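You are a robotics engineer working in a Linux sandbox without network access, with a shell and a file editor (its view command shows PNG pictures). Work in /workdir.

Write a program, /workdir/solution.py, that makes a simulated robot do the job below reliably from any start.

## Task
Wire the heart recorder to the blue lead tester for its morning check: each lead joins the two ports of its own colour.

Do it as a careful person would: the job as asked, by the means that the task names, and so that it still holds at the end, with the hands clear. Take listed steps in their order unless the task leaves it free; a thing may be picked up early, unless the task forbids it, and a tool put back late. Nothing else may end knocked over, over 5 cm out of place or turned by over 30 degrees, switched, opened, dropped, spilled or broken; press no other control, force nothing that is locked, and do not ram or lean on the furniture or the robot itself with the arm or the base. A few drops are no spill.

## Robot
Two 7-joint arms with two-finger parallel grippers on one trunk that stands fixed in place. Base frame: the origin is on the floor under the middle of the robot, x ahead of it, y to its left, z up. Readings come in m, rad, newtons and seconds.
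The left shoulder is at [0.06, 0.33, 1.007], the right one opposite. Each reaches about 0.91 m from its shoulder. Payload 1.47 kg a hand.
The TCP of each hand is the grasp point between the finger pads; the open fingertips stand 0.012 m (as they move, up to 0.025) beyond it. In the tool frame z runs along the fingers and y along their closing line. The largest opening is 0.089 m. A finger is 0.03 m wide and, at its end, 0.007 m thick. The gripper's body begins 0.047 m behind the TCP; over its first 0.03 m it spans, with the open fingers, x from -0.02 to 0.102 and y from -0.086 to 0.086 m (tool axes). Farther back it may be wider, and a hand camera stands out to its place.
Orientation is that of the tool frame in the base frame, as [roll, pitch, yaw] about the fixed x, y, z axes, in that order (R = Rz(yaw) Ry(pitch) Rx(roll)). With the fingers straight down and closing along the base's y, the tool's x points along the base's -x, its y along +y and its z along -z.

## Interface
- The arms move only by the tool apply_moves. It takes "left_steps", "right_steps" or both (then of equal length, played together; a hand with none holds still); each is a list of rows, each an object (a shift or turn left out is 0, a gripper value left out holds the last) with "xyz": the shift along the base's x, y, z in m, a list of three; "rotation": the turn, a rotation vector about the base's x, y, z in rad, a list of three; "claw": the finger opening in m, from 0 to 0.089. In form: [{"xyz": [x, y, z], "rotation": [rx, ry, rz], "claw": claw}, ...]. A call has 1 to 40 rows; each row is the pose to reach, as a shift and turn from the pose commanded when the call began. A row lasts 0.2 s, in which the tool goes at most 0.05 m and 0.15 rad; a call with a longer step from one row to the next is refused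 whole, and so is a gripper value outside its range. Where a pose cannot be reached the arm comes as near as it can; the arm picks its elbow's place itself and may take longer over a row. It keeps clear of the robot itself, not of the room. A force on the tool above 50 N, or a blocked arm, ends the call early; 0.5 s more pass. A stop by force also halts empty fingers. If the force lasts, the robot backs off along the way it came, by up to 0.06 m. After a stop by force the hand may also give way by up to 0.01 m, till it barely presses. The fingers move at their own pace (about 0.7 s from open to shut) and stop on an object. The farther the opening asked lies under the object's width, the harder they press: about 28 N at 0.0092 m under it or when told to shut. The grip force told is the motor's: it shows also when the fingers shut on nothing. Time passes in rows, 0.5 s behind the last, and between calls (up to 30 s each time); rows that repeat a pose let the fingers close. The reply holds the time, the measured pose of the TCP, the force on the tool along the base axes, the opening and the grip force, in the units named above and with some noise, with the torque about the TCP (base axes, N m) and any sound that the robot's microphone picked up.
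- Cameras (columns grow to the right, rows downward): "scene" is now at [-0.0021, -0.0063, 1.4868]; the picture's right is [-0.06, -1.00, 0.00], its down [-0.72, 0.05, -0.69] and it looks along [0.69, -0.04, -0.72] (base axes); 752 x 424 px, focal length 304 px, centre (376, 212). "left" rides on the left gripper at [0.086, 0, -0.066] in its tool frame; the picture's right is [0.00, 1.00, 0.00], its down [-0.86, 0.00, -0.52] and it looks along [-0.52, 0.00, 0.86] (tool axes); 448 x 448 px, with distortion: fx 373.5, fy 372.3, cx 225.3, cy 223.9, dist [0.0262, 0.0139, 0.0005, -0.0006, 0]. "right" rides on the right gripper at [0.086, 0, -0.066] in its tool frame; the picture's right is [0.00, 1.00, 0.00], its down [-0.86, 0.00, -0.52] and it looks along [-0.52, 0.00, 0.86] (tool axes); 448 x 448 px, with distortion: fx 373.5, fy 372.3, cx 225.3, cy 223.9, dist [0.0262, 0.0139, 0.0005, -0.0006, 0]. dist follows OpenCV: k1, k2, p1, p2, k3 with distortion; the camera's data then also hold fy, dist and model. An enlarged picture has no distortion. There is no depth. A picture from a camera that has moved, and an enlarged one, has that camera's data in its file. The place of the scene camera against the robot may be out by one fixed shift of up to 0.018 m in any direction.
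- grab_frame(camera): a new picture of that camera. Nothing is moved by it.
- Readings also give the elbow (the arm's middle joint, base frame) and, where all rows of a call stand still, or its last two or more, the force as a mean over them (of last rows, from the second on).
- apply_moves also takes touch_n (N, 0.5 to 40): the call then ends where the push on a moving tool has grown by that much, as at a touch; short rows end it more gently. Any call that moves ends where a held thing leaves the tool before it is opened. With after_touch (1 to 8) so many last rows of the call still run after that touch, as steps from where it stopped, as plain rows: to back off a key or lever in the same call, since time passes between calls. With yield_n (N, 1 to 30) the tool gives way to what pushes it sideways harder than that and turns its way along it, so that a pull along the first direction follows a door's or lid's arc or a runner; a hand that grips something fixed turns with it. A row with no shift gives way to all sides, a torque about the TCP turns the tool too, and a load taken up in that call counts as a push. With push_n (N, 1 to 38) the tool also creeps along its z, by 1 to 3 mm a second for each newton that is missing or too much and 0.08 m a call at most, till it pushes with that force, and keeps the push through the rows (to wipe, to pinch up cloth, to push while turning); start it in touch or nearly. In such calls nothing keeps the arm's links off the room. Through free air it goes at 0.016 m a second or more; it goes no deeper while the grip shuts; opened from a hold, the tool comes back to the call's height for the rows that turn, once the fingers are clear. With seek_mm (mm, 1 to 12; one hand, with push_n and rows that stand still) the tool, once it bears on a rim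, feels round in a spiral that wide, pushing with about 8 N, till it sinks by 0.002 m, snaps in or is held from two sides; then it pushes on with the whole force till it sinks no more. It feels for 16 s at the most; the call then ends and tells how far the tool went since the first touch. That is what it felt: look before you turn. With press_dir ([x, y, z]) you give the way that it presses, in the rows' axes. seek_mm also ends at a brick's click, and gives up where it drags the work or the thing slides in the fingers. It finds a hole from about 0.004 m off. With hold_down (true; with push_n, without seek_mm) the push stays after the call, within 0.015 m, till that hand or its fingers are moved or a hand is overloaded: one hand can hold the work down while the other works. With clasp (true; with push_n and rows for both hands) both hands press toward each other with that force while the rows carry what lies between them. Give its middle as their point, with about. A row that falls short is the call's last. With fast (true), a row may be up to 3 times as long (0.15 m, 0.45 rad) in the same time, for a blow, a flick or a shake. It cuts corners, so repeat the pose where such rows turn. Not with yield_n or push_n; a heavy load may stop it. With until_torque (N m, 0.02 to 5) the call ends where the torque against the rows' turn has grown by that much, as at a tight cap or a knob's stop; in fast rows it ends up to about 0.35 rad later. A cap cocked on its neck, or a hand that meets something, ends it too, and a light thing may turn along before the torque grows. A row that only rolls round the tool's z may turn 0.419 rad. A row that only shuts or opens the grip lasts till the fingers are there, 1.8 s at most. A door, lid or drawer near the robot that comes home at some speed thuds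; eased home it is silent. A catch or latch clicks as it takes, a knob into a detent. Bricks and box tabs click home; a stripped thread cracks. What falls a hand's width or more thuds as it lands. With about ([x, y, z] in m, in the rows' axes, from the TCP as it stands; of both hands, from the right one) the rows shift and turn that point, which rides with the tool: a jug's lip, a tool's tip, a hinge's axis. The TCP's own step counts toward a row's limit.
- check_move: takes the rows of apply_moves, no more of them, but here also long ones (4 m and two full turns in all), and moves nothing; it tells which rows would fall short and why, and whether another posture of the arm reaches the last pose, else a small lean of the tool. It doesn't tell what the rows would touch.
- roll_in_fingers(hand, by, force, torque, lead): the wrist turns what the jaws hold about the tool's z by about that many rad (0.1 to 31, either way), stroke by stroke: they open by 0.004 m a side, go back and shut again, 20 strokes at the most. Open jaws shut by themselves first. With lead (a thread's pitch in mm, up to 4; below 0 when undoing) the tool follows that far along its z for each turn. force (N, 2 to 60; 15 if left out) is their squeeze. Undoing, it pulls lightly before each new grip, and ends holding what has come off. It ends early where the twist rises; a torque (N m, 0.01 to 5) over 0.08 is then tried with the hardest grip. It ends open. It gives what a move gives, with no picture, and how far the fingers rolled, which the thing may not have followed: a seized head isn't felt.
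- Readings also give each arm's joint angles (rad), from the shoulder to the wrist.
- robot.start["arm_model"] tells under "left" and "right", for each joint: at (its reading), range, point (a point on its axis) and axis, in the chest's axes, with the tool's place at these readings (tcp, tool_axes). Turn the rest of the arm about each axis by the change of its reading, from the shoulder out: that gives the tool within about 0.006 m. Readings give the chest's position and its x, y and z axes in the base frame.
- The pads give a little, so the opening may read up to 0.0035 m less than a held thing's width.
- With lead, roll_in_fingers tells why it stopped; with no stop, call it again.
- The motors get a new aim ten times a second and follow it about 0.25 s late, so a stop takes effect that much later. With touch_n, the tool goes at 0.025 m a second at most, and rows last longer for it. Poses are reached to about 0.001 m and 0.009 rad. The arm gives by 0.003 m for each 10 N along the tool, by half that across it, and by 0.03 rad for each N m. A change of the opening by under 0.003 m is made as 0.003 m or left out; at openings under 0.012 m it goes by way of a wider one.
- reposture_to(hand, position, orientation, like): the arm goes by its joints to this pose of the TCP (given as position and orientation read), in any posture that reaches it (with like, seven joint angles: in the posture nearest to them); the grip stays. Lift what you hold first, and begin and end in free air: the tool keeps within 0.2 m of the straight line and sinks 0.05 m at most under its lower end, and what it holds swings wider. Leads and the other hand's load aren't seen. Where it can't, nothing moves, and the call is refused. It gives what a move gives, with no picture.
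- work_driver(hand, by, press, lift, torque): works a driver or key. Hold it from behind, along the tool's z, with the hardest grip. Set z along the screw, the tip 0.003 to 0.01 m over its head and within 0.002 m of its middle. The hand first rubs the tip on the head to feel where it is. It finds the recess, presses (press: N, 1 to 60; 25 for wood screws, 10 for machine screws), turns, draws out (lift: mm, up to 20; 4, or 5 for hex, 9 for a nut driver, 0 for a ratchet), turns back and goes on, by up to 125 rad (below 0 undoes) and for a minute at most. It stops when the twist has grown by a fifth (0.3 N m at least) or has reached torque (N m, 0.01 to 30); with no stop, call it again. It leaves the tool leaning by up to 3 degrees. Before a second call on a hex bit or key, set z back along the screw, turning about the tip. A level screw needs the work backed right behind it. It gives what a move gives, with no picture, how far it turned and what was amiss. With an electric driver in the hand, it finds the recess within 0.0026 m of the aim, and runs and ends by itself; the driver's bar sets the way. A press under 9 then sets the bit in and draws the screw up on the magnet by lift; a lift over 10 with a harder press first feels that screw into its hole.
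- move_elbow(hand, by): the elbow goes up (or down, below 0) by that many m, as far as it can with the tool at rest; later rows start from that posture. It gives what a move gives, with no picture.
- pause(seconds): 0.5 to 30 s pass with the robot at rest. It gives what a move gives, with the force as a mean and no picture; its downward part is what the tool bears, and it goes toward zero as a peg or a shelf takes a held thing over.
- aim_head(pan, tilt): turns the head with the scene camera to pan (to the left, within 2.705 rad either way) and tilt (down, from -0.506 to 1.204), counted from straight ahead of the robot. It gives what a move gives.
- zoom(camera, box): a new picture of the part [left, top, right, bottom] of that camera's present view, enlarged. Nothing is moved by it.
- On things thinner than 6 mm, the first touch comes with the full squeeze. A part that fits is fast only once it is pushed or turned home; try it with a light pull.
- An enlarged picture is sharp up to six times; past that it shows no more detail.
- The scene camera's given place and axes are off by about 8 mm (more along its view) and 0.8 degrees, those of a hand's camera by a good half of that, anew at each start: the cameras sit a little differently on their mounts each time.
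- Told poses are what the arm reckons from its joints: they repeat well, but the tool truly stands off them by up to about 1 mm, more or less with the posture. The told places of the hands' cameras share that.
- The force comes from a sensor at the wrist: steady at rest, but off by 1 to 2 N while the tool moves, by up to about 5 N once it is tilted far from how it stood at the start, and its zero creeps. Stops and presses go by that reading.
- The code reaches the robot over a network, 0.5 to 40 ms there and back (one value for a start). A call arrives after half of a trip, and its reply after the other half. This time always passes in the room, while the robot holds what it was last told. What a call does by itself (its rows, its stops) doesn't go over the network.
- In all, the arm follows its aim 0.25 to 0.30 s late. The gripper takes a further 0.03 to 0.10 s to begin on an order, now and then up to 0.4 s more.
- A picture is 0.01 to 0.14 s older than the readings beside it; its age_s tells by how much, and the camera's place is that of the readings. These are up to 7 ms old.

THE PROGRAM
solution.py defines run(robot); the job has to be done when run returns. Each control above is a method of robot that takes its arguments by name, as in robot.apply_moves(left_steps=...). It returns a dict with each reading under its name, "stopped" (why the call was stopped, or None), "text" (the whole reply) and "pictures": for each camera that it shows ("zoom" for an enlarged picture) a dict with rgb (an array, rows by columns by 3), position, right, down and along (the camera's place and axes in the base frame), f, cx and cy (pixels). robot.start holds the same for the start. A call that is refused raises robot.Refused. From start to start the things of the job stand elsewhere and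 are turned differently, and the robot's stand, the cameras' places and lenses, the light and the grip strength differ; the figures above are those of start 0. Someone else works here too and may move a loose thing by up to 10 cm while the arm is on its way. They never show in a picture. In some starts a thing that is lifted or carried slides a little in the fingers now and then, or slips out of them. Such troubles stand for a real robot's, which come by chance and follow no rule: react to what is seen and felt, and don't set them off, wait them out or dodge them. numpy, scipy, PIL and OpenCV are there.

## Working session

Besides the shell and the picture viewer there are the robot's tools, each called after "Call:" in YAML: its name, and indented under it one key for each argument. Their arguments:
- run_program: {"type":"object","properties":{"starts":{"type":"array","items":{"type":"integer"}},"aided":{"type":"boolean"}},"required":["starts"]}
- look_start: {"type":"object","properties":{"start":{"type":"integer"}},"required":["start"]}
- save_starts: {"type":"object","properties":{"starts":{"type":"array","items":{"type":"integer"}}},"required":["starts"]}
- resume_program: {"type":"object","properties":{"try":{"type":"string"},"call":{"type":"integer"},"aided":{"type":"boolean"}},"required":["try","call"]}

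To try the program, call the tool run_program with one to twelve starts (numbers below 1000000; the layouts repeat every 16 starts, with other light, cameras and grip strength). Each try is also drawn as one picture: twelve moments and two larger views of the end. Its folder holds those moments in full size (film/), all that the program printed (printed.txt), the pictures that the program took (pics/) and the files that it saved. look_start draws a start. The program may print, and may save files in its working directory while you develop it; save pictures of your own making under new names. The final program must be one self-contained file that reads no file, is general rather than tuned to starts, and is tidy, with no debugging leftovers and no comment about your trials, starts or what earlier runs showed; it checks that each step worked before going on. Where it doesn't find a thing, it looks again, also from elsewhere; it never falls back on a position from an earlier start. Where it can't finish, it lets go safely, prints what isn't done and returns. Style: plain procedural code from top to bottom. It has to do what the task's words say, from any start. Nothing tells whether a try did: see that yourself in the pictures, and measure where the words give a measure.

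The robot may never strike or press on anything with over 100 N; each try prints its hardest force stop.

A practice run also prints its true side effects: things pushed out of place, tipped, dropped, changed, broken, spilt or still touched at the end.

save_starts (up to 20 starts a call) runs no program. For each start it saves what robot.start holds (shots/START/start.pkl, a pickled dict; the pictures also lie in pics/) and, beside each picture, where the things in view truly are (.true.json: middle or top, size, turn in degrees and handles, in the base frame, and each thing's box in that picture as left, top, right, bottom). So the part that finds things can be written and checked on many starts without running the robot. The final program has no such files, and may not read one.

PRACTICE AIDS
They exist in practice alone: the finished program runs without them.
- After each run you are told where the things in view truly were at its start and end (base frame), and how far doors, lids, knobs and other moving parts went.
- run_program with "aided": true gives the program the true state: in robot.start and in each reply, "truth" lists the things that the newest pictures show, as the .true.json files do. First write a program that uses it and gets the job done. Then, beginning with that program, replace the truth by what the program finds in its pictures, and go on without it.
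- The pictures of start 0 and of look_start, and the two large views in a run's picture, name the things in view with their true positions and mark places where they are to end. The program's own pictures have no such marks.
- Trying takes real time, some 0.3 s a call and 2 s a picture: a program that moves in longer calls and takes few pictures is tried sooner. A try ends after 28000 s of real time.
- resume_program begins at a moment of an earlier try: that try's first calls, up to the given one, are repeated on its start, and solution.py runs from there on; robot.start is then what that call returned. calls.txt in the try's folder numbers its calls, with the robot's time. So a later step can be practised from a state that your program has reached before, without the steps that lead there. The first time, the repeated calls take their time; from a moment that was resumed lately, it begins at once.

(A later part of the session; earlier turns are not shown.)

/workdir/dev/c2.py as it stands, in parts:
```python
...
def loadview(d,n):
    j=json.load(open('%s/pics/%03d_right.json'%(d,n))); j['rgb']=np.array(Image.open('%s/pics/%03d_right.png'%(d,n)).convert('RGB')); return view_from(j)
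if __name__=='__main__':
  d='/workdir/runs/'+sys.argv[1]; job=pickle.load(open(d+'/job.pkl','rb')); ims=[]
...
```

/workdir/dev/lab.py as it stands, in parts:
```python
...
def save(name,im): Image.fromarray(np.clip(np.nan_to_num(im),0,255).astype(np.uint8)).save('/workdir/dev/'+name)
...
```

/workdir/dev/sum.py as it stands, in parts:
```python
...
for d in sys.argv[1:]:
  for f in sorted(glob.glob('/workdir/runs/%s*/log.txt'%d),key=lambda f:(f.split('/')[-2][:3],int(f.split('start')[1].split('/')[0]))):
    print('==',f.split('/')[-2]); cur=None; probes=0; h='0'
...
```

```bash
cd /workdir && python3 dev/sum.py 025
```

```text
== 025_start2
   green 0.671,-0.194 PULL #36 [0.6689, -0.2977, 0.769] c0/1 z0.6 loose g2.0 LAY NOCARRY z0.1
   red   0.633,-0.114  #59 s.79 h90 tw0 c9/10 z0.2 firm g12.4 p1 f-0.3 >7.2 R >1.7 ~3.7 ~6.1 * ~8.3 OK
   black 0.595,0.000  #115 s.67 h98 tw0 c1/1 z0.1 firm g12.4 p1 f0.6 >7.0 R >3.4 ~5.6 * ~7.9 OK
   white 0.544,-0.035  #171 s.50 h96 tw0 c0/0 z0.3 firm g12.4 p1 f2.1 >8.6 R >2.8 ~4.4 * ~7.5 OK
   black 0.649,-0.388  #227 s.67 h-61 tw0 c0/0 z0.4 firm g12.4 p1 f-1.2 >4.9 R >2.5 ~3.7 ~5.2 * ~7.4 OK
   green 0.670,-0.583  #279 s.70 h-89 tw24 c0/2 z0.6 firm g12.4 p1 f-0.7 >5.9 R >4.6 * ~8.0 OK
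   red   0.638,-0.529  #333 s.83 h-74 tw0 c0/0 z0.6 firm g12.4 p1 f0.0 >7.3 R >2.5 ~4.5 ~5.3 ~7.4 * ~9.3 OK
   green 0.685,-0.173 PULL #389 [0.6141, -0.2446, 0.769] c0/0 z0.2 loose g2.8 LAY
     !! TRACK moved [0.703, -0.1391, 0.7823] {score:0.7087, middle:[0.68, -0.1786, 0.7823], heading:0.1588, name:recorder}
   green 0.656,-0.179 PULL #412 [0.6238, -0.2112, 0.769] c0/4 z0.5 loose g2.4 LAY z-0.6
     !! TRACK moved [0.7218, -0.3624, 0.7823] {score:0.8333, middle:[0.721, -0.3685, 0.7823], heading:-0.1486, name:tester}
   green 0.605,-0.195  #435 s.73 h31 tw0 c1/1 z0.2 firm g12.4 p1 f0.7 >7.8 R >4.0 * ~7.9 OK
   white 0.564,-0.395  #486 s.43 h-54 tw0 c5/5 z3.8 loose g12.4 LAY z4.3
   white 0.623,-0.349  #517 s.78 h-37 tw0 c0/0 z0.7 firm g12.0 p1 f0.1 >7.5 R >2.3 ~3.6 ~5.2 * ~6.7 OK
     END t=966.0 calls=569 real=1599 cpu=56
== 025_start3
   black 0.657,0.116 PULL #37 [0.6435, -0.0044, 0.7687] c0/2 z0.2 loose g2.0 LAY z0.2
   red   0.625,0.120  #61 s.74 h91 tw-8 c1/3 z0.2 firm g12.5 p1 f0.0 >6.7 R >3.2 ~4.4 ~5.3 ~7.0 * ~8.7 OK
   black 0.647,0.066  #120 s.78 h61 tw-16 c1/3 z0.7 firm g12.5 p1 f0.2 >7.3 R >2.6 ~4.0 ~5.5 * ~7.2 OK
   white 0.578,0.102  #173 s.46 h88 tw-8 c0/1 z0.4 firm g12.5 p1 f1.4 >8.5 R >3.3 ~4.9 ~5.5 ~8.0 * ~9.9 OK
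   green 0.544,-0.004  #231 s.67 h92 tw0 c6/6 z2.9 loose g12.5 LAY z3.2
   green 0.556,0.060  #257 s.74 h91 tw0 c3/3 z0.3 firm g11.9 p1 f0.8 >7.6 R >5.3 * ~8.3 OK
   white 0.578,-0.235  #312 s.82 h-79 tw0 c4/4 z4.3 loose g11.9 LAY z4.9
   white 0.584,-0.258  #337 s.77 h-98 tw0 c0/0 z0.9 firm g11.9 p2 f-0.4 >7.2 R >3.4 * ~6.9 OK
   black 0.653,-0.270  #396 s.74 h-64 tw0 c3/5 z1.1 firm g12.5 p1 f-0.8 >5.4 R >2.7 ~4.9 ~7.6 * ~9.4 OK
   red   0.640,-0.300  #449 s.81 h-75 tw0 c0/0 z0.9 firm g12.5 p2 f0.3 >6.4 R >3.2 ~5.3 ~6.8 * ~9.0 OK
   green 0.554,-0.314  #508 s.81 h-86 tw0 c0/0 z1.1 firm g12.5 p1 f0.2 >7.1 R >4.1 * ~8.1 OK
     END t=935.7 calls=560 real=1614 cpu=55
== 025_start5
   red   0.615,-0.016  #38 s.82 h108 tw-16 c14/16 z1.0 firm g12.3 p1 f-3.4 >2.7 R >1.1 ~2.8 ~4.2 * ~6.1 OK
   black 0.622,0.117  #96 s.79 h90 tw0 c1/1 z1.0 firm g12.3 p1 f0.2 >6.5 R >3.1 ~4.8 ~6.2 ~7.4 * ~8.7 OK
   white 0.583,0.137  #154 s.73 h89 tw0 c0/0 z0.9 firm g12.3 p1 f-1.7 >5.0 R >2.0 ~4.0 ~5.9 * ~8.2 OK
   green 0.553,0.101  #212 s.79 h88 tw0 c1/1 z0.8 firm g12.3 p2 f-0.8 >6.4 R * >7.3 OK
   red   0.708,-0.350 PULL #269 [0.6479, -0.2725, 0.7692] c2/6 z0.6 loose g2.0 LAY z0.0
   red   0.655,-0.350  #292 s.77 h-68 tw24 c0/5 z0.3 firm g12.3 p1 f-0.8 >5.4 R * >8.3 OK
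   black 0.612,-0.252  #342 s.46 h-60 tw0 c11/12 z12.2 None g18.5
   green 0.540,-0.285  #366 s.72 h-89 tw0 c0/0 z-0.0 firm g12.3 p1 f1.0 >7.6 R * >7.4 OK
   white 0.584,-0.235  #421 nolook
     survey 5
   black 0.609,-0.249  #441 s.53 h-55 tw0 c12/14 z6.8 loose g2.5 LAY
     !! TRACK moved [0.6918, -0.2062, 0.7825] {score:0.8593, middle:[0.6381, -0.2149, 0.7825], heading:-0.1816, name:tester}
     survey 5
   black 0.577,0.364 PULL #480
     survey 5
   white 0.571,-0.232 PULL #501 [0.5624, -0.1937, 0.7692] c4/7 z3.3 None g0.0
     survey 5
   white 0.563,-0.235 PULL #534 [0.5504, -0.1728, 0.7692] c5/5 z1.5 loose g2.5 LAY z2.4
   black 0.565,-0.193  #559 s.58 h-45 tw-8 c3/4 z-0.0 firm g12.3 p1 f-4.8 >2.2 R >2.5 ~4.9 ~7.5 ~9.4 ~11.1 ~13.6 R >3.0 ~4.8 ~7.5 ~9.0 ~9.5 R >2.1 NOSNAP OK
     !! TRACK moved [0.6375, -0.2148, 0.7825] {score:0.8220, middle:[0.6483, -0.2096, 0.7825], heading:-0.2649, name:tester}
   white 0.618,-0.184 PULL #644 [0.5642, -0.1096, 0.7692] c2/2 z-0.1 loose g3.6 LAY zNone
     !! TRACK moved [0.6483, -0.2096, 0.7825] {score:0.6523, middle:[0.6019, -0.1927, 0.7825], heading:-0.1518, name:tester}
   white 0.591,-0.178 PULL #669 [0.5614, -0.0703, 0.7692] c0/0 z0.3 loose g1.7 LAY z0.3
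   white 0.583,-0.107 PULL #695 [0.6101, -0.0073, 0.7692] c0/0 z0.5 None g0.0
   white 0.502,-0.122  #713 nolook
     survey 5
   white 0.587,-0.121 PULL #741 [0.4996, -0.066, 0.7692] c0/0 z0.1 None g0.0
     survey 5
   white 0.501,-0.123  #773 s.29 h-93 tw0 c8/8 z3.6 None g0.0
     survey 5
   white 0.500,-0.118 PULL #813 [0.4971, -0.1467, 0.7692] c0/2 z0.5 loose g2.5 LAY NOCARRY z-0.4
     survey 5
   white 0.585,-0.135 PULL #849 [0.605, -0.0588, 0.7692] c0/2 z3.1 loose g3.1 LAY
     !! TRACK moved [0.7012, 0.0246, 0.7825] {score:0.8279, middle:[0.6885, 0.0268, 0.7825], heading:-0.0623, name:recorder}
     survey 5
   white 0.584,-0.141 PULL #886 [0.4986, -0.1225, 0.7692] c0/0 z-0.0 loose g2.5 LAY zNone
     !! TRACK moved [0.6019, -0.1927, 0.7825] {score:0.8099, middle:[0.598, -0.1737, 0.7825], heading:-0.2663, name:tester}
     survey 5
   white 0.583,-0.143 PULL #923 [0.5889, -0.0523, 0.7692] c0/2 z0.5 loose g2.5 LAY zNone
     !! #942 reposture_to [0.3786, 0.0773, 0.9477] [-3.9, 2.1, 0.2] 0.0837 stopped (right hand): the force on the tool passed its limit at 96 N (the readings are from after the stop); the commanded pose is now the measured one ['heard: pop, pop, thud, thud']
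     survey 2
     !! #953 reposture_to [0.3277, 0.0067, 0.9604] [-1.1, -0.1, 0.8] 0.0888 None ['heard: pop, thud, thud, thud, thud']
     survey 5
   white 0.474,-0.049  #959 nolook
   white 0.370,0.162  #972 nolook
     survey 5
   white 0.475,-0.047  #1001 nolook
   white 0.415,-0.118  #1012 nolook
     survey 5
   white 0.370,0.162  #1037 nolook
     survey 5
   white 0.370,0.161 PULL #1067 [0.4982, 0.1337, 0.7692] c0/0 z0.9 None g0.0
     END t=1709.8 calls=1077 real=3233 cpu=189
== 025_start8
   black 0.699,-0.540 PULL #35 [0.6918, -0.4944, 0.7691] c0/3 z0.6 loose g1.6 LAY z0.1
   black 0.711,-0.151 PULL #58 [0.6979, -0.2514, 0.7691] c0/0 z0.3 loose g2.3 LAY z0.2
   black 0.722,-0.123  #81 s.69 h39 tw-24 c10/14 z0.4 firm g12.7 p11 f1.5 >10.2 R >1.3 R >-2.1 R >-5.9 NOSNAP OK
   white 0.624,-0.058  #182 s.73 h88 tw0 c1/1 z0.2 firm g12.5 p11 fNone FAIL LAY z0.9
   white 0.668,-0.083  #266 s.72 h26 tw0 c0/0 z0.1 firm g12.0 p11 fNone FAIL LAY z1.0
   white 0.660,-0.129  #342 s.75 h2 tw0 c0/0 z0.1 firm g12.5 p11 fNone FAIL LAY z1.2
   red   0.583,-0.069  #417 s.78 h75 tw0 c9/9 z0.5 firm g12.5 p11 fNone FAIL LAY z1.7
   red   0.660,-0.250  #496 s.73 h-7 tw-16 c3/5 z0.5 firm g12.5 p11 fNone FAIL LAY z0.7
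     !! #568 apply_moves [0.6468, -0.2939, 0.8702] [1.4, 2.6, -0.5] 0.0889 None ['heard: thud, thud']
   red   0.663,-0.290  #575 s.85 h-19 tw0 c2/2 z0.2 firm g12.5 p11 fNone FAIL LAY z0.9
   red   0.658,-0.233  #649 s.84 h0 tw-24 c6/8 z0.4 firm g12.5 p11 fNone FAIL LAY z0.7
   red   0.664,-0.271  #727 s.79 h-8 tw0 c2/2 z0.1 firm g12.5 p11 fNone FAIL LAY z1.0
   white 0.661,-0.090  #798 s.76 h22 tw0 c0/0 z-0.0 firm g12.5 p11 fNone FAIL LAY z1.0
   white 0.661,-0.130  #871 s.46 h1 tw0 c0/0 z-0.0 firm g12.5 p11 fNone FAIL LAY z1.1
   red   0.659,-0.223  #946 s.73 h1 tw0 c11/11 z0.3 firm g12.0 p11 fNone FAIL LAY z0.7
   white 0.665,-0.083 PULL #1020 [0.6297, -0.1031, 0.7691] c0/0 z0.1 loose g2.3 LAY z-0.6
   white 0.667,-0.129 PULL #1042 [0.6265, -0.1368, 0.7691] c0/0 z0.1 loose g2.1 LAY z-0.5
   white 0.660,-0.145  #1065 s.57 h2 tw0 c0/0 z-0.0 firm g12.5 p11 fNone FAIL LAY z1.1
   white 0.663,-0.108  #1140 s.66 h16 tw0 c0/0 z0.1 firm g12.0 p11 fNone FAIL LAY z1.0
   red   0.658,-0.262 PULL #1217 [0.627, -0.2609, 0.7691] c1/1 z-0.0 loose g5.7 LAY z0.4
   white 0.661,-0.139  #1240 s.74 h2 tw0 c0/0 z0.1 firm g12.5 p11 fNone FAIL LAY z1.0
   white 0.662,-0.100 PULL #1319 [0.6034, -0.1533, 0.7691] c0/0 z0.3 loose g1.3 LAY z0.3
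   white 0.660,-0.113 PULL #1341 [0.5961, -0.1704, 0.7691] c0/0 z0.4 loose g2.9 LAY z-0.7
   white 0.672,-0.167  #1365 s.72 h78 tw0 c0/2 z0.2 firm g12.5 p2 f-0.5 >2.9 ~4.4 ~5.2 ~5.9 R >6.2 ~8.7 * ~11.0 OK
   white 0.608,-0.433  #1429 s.82 h-86 tw0 c0/0 z0.2 firm g12.0 p4 f-0.9 >6.6 R >2.4 ~3.7 ~5.0 * ~6.9 OK
   black 0.670,-0.488  #1496 s.68 h-93 tw0 c2/4 z0.2 firm g12.5 p2 f-0.0 >7.1 R >2.5 ~4.7 ~7.0 * ~9.0 OK
   red   0.696,-0.467 PULL #1556 [0.6658, -0.3268, 0.7691] c0/2 z0.4 loose g3.1 LAY z-0.5
   red   0.753,-0.287 PULL #1580 [0.7012, -0.2671, 0.7691] c0/0 z0.2 loose g2.3 LAY z-0.8
   red   0.698,-0.449 PULL #1604 [0.6338, -0.308, 0.7691] c0/0 z-0.0 loose g2.3 LAY z-0.5
   red   0.715,-0.435 PULL #1627 [0.6609, -0.349, 0.7691] c3/4 z0.2 loose g3.6 LAY zNone
     !! TRACK moved [0.743, -0.4212, 0.7824] {score:0.7295, middle:[0.6959, -0.4271, 0.7824], heading:0.0881, name:tester}
   red   0.693,-0.192 PULL #1651 [0.6204, -0.1944, 0.7691] c0/0 z0.3 loose g2.3 LAY z-0.7
     END t=2458.1 calls=1665 real=3986 cpu=159
```

```bash
cd /workdir && ls runs/025_start5/pics | grep png | tr '\n' ' ' | sed 's/_right.png//g'; grep -n "pic \|> pull_free\|> wire_plug" runs/025_start5/log.txt | sed -n 60,130p | awk '{printf "%s %s %s| ",$2,$3,$4}'
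```

```text
000_left.png 000 000_scene.png 007 009 011 016 020 024 026 030 042 044 048 052 071 074 1008 1010 1013 1015 1018 1020 1024 1027 1029 1032 1034 1037 1040 1042 1044 1046 1049 1051 1053 1056 1058 1061 1063 1066 1069 1072 1074 1077 1080 1084 1086 1089 1092 1094 1097 1101 1103 1106 1108 1110 1112 1116 1118 1120 1123 1125 1128 1130 1133 114 116 119 124 141 145 182 184 186 191 193 209 212 245 248 250 253 269 272 306 308 310 331 333 335 339 352 355 383 385 387 391 393 395 397 408 410 412 416 430 433 466 468 470 473 475 477 480 482 485 487 490 495 512 514 516 519 523 526 529 531 534 536 538 541 543 546 550 553 567 569 572 575 578 581 585 587 608 610 613 616 628 631 666 682 689 696 698 701 722 724 727 750 752 754 768 770 772 774 776 778 781 783 786 790 792 795 799 801 815 817 820 823 825 828 830 833 837 839 841 856 858 861 864 866 869 871 874 892 894 897 900 902 905 909 911 932 934 936 939 941 944 946 949 969 971 974 977 979 982 984 987 wire_plug #366 t=591.2| pic 369 | pic 383 | pic 386 | pic 417 | pic 419 | pic 421 | wire_plug #421 t=665.2| pic 424 | pic 426 | pic 428 | pic 431 | pic 433 | pic 436 | pic 438 | pic 441 | wire_plug #441 t=688.5| pic 445 | pic 462 | pic 464 | pic 466 | pic 469 | pic 472 | pic 475 | pic 478 | pic 480 | pull_free #480 t=742.6| pic 483 | pic 485 | pic 487 | pic 490 | pic 492 | pic 495 | pic 499 | pic 501 | pull_free #501 t=772.5| pic 515 | pic 517 | pic 520 | pic 523 | pic 525 | pic 528 | pic 532 | pic 534 | pull_free #534 t=825.0| pic 554 | pic 556 | pic 559 | wire_plug #559 t=873.2| pic 562 | pic 574 | pic 577 | pic 610 | pic 625 | pic 632 | pic 639 | pic 641 | pic 644 | pull_free #644 t=1043.7| pic 664 | pic 666 | pic 669 | pull_free #669 t=1085.8| pic 691 | pic 693 | pic 695 | pull_free #695 t=1129.0| pic 709 | pic 711 | pic 713 | wire_plug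 #713 t=1161.0| 
```

```bash
cd /workdir && awk '/> wire_plug #441/,/> pull_free #480/' runs/025_start5/log.txt | grep -v TRUTH | cut -c1-220; grep -n "grab_frame" runs/025_start5/calls.txt | awk '{printf "%s ",$1}' | sed 's/[0-9]*://g'
```

```text
> wire_plug #441 t=688.5
  > look_closely {colour:black, middle:[0.609, -0.249, 0.7465], heading:-0.9977, score:0.4321} #441 t=688.5
    pic 445
  < look_closely {colour:black, middle:[0.608, -0.2485, 0.7465], heading:-0.9726, score:0.5321}
  > take_plug {position:[0.6018, -0.2394, 0.7692], heading:-0.9726, opening:0.0190, backwards:False, clutter:12.0126, cost:13.7097} #445 t=698.2
    = touch_down 0.7473 d=0.0068
  < take_plug loose
    hang 0.0264 gap 0.0025
  > lay_down #452 t=710.2
    > carry [0.5595, -0.2774, 0.7692] -0.7854 #452 t=710.2
    < carry True
    > put_down #455 t=714.3
      > let_go #457 t=717.4
      < let_go None
    < put_down None
  < lay_down None
< wire_plug None
> survey #459 t=719.3
  pic 462
  pic 464
  pic 466
  = refit_panel [red, green, black, white, red, green, black, white] {score:0.8593, middle:[0.6381, -0.2149, 0.7825], heading:-0.1816, name:tester}
  !! TRACK moved [0.6918, -0.2062, 0.7825] {score:0.8593, middle:[0.6381, -0.2149, 0.7825], heading:-0.1816, name:tester}
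< survey 3
= loose_plugs [{colour:black, middle:[0.6074, -0.2467, 0.7465], heading:-0.9192, score:0.2025}]
> survey #466 t=727.7
  pic 469
  pic 472
  pic 475
  pic 478
  pic 480
< survey 5
= loose_plugs [{colour:black, middle:[0.5767, 0.3645, 0.7465], heading:1.3076, score:0.2635}, {colour:white, middle:[0.5717, -0.2365, 0.7465], heading:-1.4771, score:0.2291}]
= next_plug [{colour:black, middle:[0.5767, 0.3645, 0.7465], heading:1.3076, score:0.2635}, pull]
> pull_free #480 t=742.6
5 7 9 13 16 19 21 24 33 35 38 41 56 59 91 93 96 100 115 118 150 152 154 158 160 175 178 208 210 212 215 230 233 265 267 269 288 290 292 296 308 311 338 340 342 345 347 349 351 362 364 366 369 383 386 417 419 421 424 426 428 431 433 436 438 441 445 462 464 466 469 472 475 478 480 483 485 487 490 492 495 499 501 515 517 520 523 525 528 532 534 554 556 559 562 574 577 610 625 632 639 641 644 664 666 669 691 693 695 709 711 713 715 717 719 722 724 727 730 732 735 739 741 755 757 760 763 765 768 770 773 776 778 780 795 797 800 803 805 808 810 813 830 832 835 838 840 843 847 849 869 871 873 876 878 881 883 886 905 907 910 913 915 918 920 923 944 946 949 951 954 956 959 962 964 967 969 972 975 977 979 981 984 986 988 991 993 996 998 1001 1004 1007 1009 1012 1015 1018 1020 1023 1026 1028 1031 1035 1037 1040 1042 1044 1046 1050 1052 1054 1057 1059 1062 1064 1067 
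```

```bash
cd /workdir && cat > dev/pv.py <<'E'
import sys,glob,numpy as np,cv2
from PIL import Image
def picmap(run):
    d='/workdir/runs/'+run
    calls=[int(l.split()[0]) for l in open(d+'/calls.txt') if 'grab_frame' in l or 'zoom' in l]
    fs=sorted((f for f in glob.glob(d+'/pics/*.png') if not f.split('/')[-1].startswith('000_')),key=lambda f:int(f.split('/')[-1].split('_')[0]))
    return dict(zip(calls[-len(fs):],fs))
if __name__=='__main__':
    # pv.py run cols scale calls...
    m=picmap(sys.argv[1]); cols=int(sys.argv[2]); sc=float(sys.argv[3]); ims=[]
    for n in map(int,sys.argv[4:]):
        k=min(m,key=lambda c:abs(c-n)); im=np.array(Image.open(m[k]).convert('RGB'))[:340]
        im=cv2.resize(im,None,fx=sc,fy=sc,interpolation=cv2.INTER_CUBIC if sc>1 else cv2.INTER_AREA); cv2.putText(im,str(k),(4,16),0,0.6,(255,255,0),2); ims.append(im)
    H=max(i.shape[0] for i in ims); W=max(i.shape[1] for i in ims); out=np.zeros(((len(ims)+cols-1)//cols*H,cols*W,3),np.uint8)
    for k,im in enumerate(ims): out[k//cols*H:k//cols*H+im.shape[0],k%cols*W:k%cols*W+im.shape[1]]=im
    Image.fromarray(out).save('/workdir/dev/a.png')
E
python3 dev/pv.py 025_start5 4 1 9 265 290 340 351 419 445 464 556 644 666 691 871 907 920 946
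```

```text
(no output)
```

View /workdir/dev/a.png

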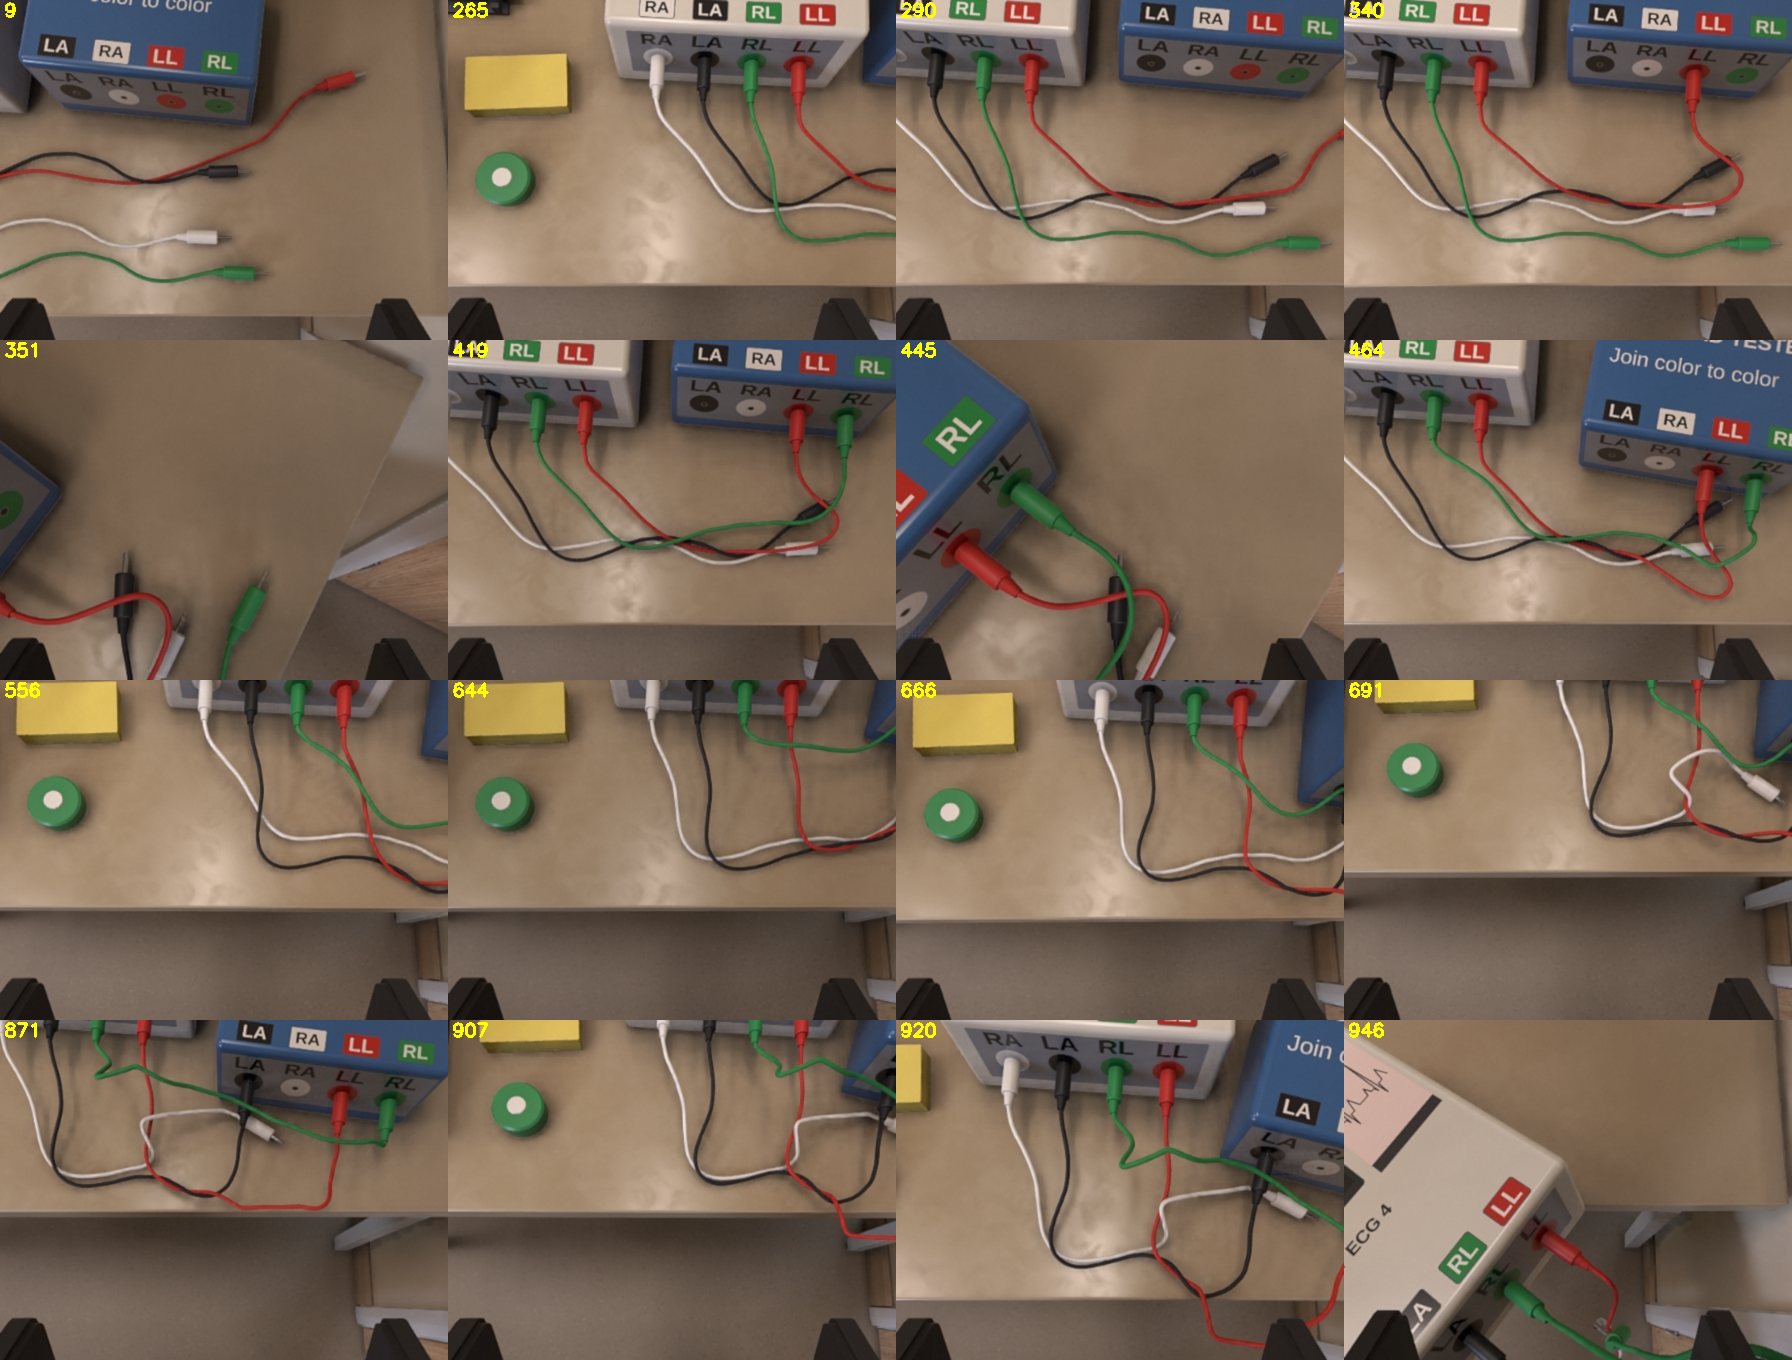

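```bash
cd /workdir && grep -n "state\|aim" runs/025_start8/log.txt | cut -c1-330 | head -8; awk '/> wire_plug #81/,/< wire_plug/' runs/025_start8/log.txt | grep -v TRUTH | cut -c1-230 | head -60;  awk '/> wire_plug #266/,/< wire_plug/' runs/025_start8/log.txt | grep -v TRUTH | cut -c1-200 | sed -n 8,32p
```

```text
13:  state [-0.9341, 0.9115, -0.6521, -2.4955, -2.3838, -8.1328] 0.7505 [{score:0.7991, middle:[0.7515, -0.1851, 0.7925], heading:0.0899, name:recorder}, {score:0.8289, middle:[0.7427, -0.4202, 0.7925], heading:-0.0566, name:tester}]
25:  state [-0.926, 2.4894, 9.333, -2.4955, -2.3838, -8.1328] 0.7404 [{score:0.7991, middle:[0.7515, -0.1851, 0.7824], heading:0.0899, name:recorder}, {score:0.8289, middle:[0.7427, -0.4202, 0.7824], heading:-0.0566, name:tester}]
141:    aim [-0.5818, 5.6085] joints [0.59, 0.52, -0.34, 2.01, 0.08, -0.04, 0.18]
190:    aim [-0.5818, 5.6085] joints [0.73, 0.63, -0.41, 2.05, 0.05, -0.16, 0.34]
248:    aim [-0.5818, 5.6085] joints [0.74, 0.64, -0.38, 2.04, 0.29, -0.15, 0.13]
306:    aim [-0.5818, 5.6085] joints [0.74, 0.64, -0.44, 2.05, -0.04, -0.16, 0.44]
362:    aim [-0.5818, 5.6085] joints [0.18, 0.56, -0.02, 2.13, 0.16, -0.24, -0.09]
418:    aim [-0.5818, 5.6085] joints [0.2, 0.55, -0.1, 2.14, -0.1, -0.24, 0.15]
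> wire_plug #81 t=149.3
  > look_closely {colour:black, middle:[0.722, -0.1232, 0.7464], heading:0.6749, score:0.5755} #81 t=149.3
    pic 85
  < look_closely {colour:black, middle:[0.7204, -0.1251, 0.7464], heading:0.6887, score:0.6914}
  > take_plug {position:[0.7109, -0.1301, 0.7691], heading:0.2698, opening:0.0308, backwards:False, clutter:9.6647, cost:14.2101} #85 t=160.7
    = touch_down 0.7408 d=0.0004
  < take_plug firm
    hang 0.0245 gap 0.0127
  > plug_in #92 t=173.4
    > face_port #92 t=173.4
      > carry [0.661, -0.1722, 0.8069] 0.0899 #92 t=173.4
      < carry True
      pic 96
      = refit_panel [red, green, black, white] {score:0.7991, middle:[0.7524, -0.1841, 0.7824], heading:0.0850, name:recorder}
      pic 99
      = refit_panel [green, black, white] {score:0.7991, middle:[0.7525, -0.1848, 0.7824], heading:0.0838, name:recorder}
    < face_port True
    > find_hole #99 t=184.7
      press 3.5 lim 6.0 -> [1.5, 6.1, 0.5] 1.5:-3.6,0.6,-0.2
      press 3.5 lim 4.5 -> [1.9, -0.4, -0.2] 1.9:-3.7,-0.1,1.4
      press 3.5 lim 4.5 -> [1.6, 0.7, -1.8] 
      press 3.5 lim 4.5 -> [1.9, 0.3, 1.4] 1.9:-4.9,0.0,0.7
      press 3.5 lim 4.5 -> [2.1, -0.7, -3.0] 2.1:-3.2,0.1,0.0
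      press 3.5 lim 4.5 -> [2.3, -0.1, 3.2] 2.3:-4.2,0.4,0.9
      press 3.5 lim 4.5 -> [2.6, -1.3, 0.1] 2.3:-2.5,0.8,0.1 2.6:-5.2,0.8,0.2
      press 3.5 lim 4.5 -> [2.5, -1.2, 0.7] 2.5:-2.9,-0.2,-0.1
      press 3.5 lim 4.5 -> [2.7, 1.4, -0.5] 2.7:-3.2,0.2,0.5
      press 3.5 lim 4.5 -> [2.6, 0.9, 0.8] 2.6:-2.9,-0.5,-0.1
      press 3.5 lim 4.5 -> [2.6, -1.6, -1.5] 2.6:-4.0,0.0,1.0
      press 3.5 lim 4.5 -> [3.2, -1.9, 2.8] 3.0:-2.7,-0.2,-0.2 3.2:-4.9,-0.0,0.4
    < find_hole 0.0015
    press 11.5 lim 7.5 -> [10.2, -1.2, 11.2] 4.5:-7.0,-0.1,2.0 6.7:-8.1,0.2,3.5 10.2:-6.2,0.1,3.2
    > push_home #150 t=242.4
      regrip [-0.0082, 0, -0.0090] 0.0 [0.2, -0.0, 0.0]
      press 11.5 lim 12.5 -> [1.3, -1.9, 1.0] 
      pic 157
      = refit_panel [black, white] {score:0.7991, middle:[0.7524, -0.1844, 0.7824], heading:0.0839, name:recorder}
      regrip [-0.0040, 0, 0] 0.0 [0.1, -0.0, 0.0]
      press 11.5 lim 12.5 -> [-2.1, -2.4, 1.2] 
      pic 164
      = refit_panel [black, white] {score:0.7991, middle:[0.7524, -0.1847, 0.7824], heading:0.0840, name:recorder}
      regrip [-0.0040, 0, 0] 0.0 [0.0, -0.0, -0.0]
      press 11.5 lim 12.5 -> [-5.9, -2.0, 1.1] 
      pic 171
      = refit_panel [black, white] {score:0.7991, middle:[0.7523, -0.1846, 0.7824], heading:0.0838, name:recorder}
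    < push_home False
    > let_go #172 t=263.3
    < let_go None
  < plug_in True
    aim [-0.5818, 5.6085] joints [0.59, 0.52, -0.34, 2.01, 0.08, -0.04, 0.18]
< wire_plug None
  < take_plug firm
    hang 0.0233 gap 0.012
  > plug_in #279 t=417.8
    > face_port #279 t=417.8
      > carry [0.6587, -0.1291, 0.8057] 0.0820 #279 t=417.8
      < carry True
      pic 283
      = refit_panel [black, white] {score:0.7991, middle:[0.7526, -0.1841, 0.7824], heading:0.0824, name:recorder}
      pic 286
      = refit_panel [black, white] {score:0.7991, middle:[0.7524, -0.1846, 0.7824], heading:0.0822, name:recorder}
    < face_port True
    > find_hole #286 t=426.0
      press 3.5 lim 6.0 -> [-0.7, 5.8, -0.0] -0.7:-3.8,0.2,-0.2
      press 3.5 lim 2.3 -> [-0.9, -1.0, 6.5] 
      press 3.5 lim 2.3 -> [-0.5, -0.3, 3.4] 
      press 3.5 lim 2.3 -> [-0.4, -0.8, 6.9] 
      press 3.5 lim 2.3 -> [-0.5, -0.7, 2.1] -0.5:-5.3,-0.1,-0.2
      press 3.5 lim 2.3 -> [-0.4, -0.6, 8.9] 
      press 3.5 lim 2.3 -> [-0.6, -1.8, 5.1] 
      press 3.5 lim 2.3 -> [-0.7, -1.8, 6.0] 
      press 3.5 lim 2.3 -> [-0.7, 1.1, 5.2] -0.7:-3.0,0.3,-0.1
      press 3.5 lim 2.3 -> [-0.6, 1.5, 6.2] -0.6:-3.2,0.5,-0.6
      press 3.5 lim 2.3 -> [-0.4, -1.4, 4.2] -0.4:-4.7,1.0,0.2
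      press 3.5 lim 2.3 -> [-0.3, -1.7, 7.9] -0.3:-2.8,0.2,-0.1
    < find_hole None
```

```bash
cd /workdir && grep "grab_frame" runs/025_start8/calls.txt | awk '{printf "%s ",$1}' | cut -c1-400; python3 dev/pv.py 025_start8 4 1 33 56 79 85 97 100 160 180 203 282 285 340
```

```text
5 7 9 12 14 17 19 22 31 33 35 54 56 58 77 79 81 85 96 99 157 164 171 178 180 182 186 188 202 205 262 264 266 270 272 283 286 338 340 342 346 348 358 361 413 415 417 421 435 438 491 493 496 499 510 513 570 572 575 578 589 592 644 646 649 652 663 666 722 724 727 730 740 743 794 796 798 802 804 814 817 867 869 871 875 885 888 942 944 946 949 959 962 1015 1017 1020 1038 1040 1042 1061 1063 1065 1068 1
```

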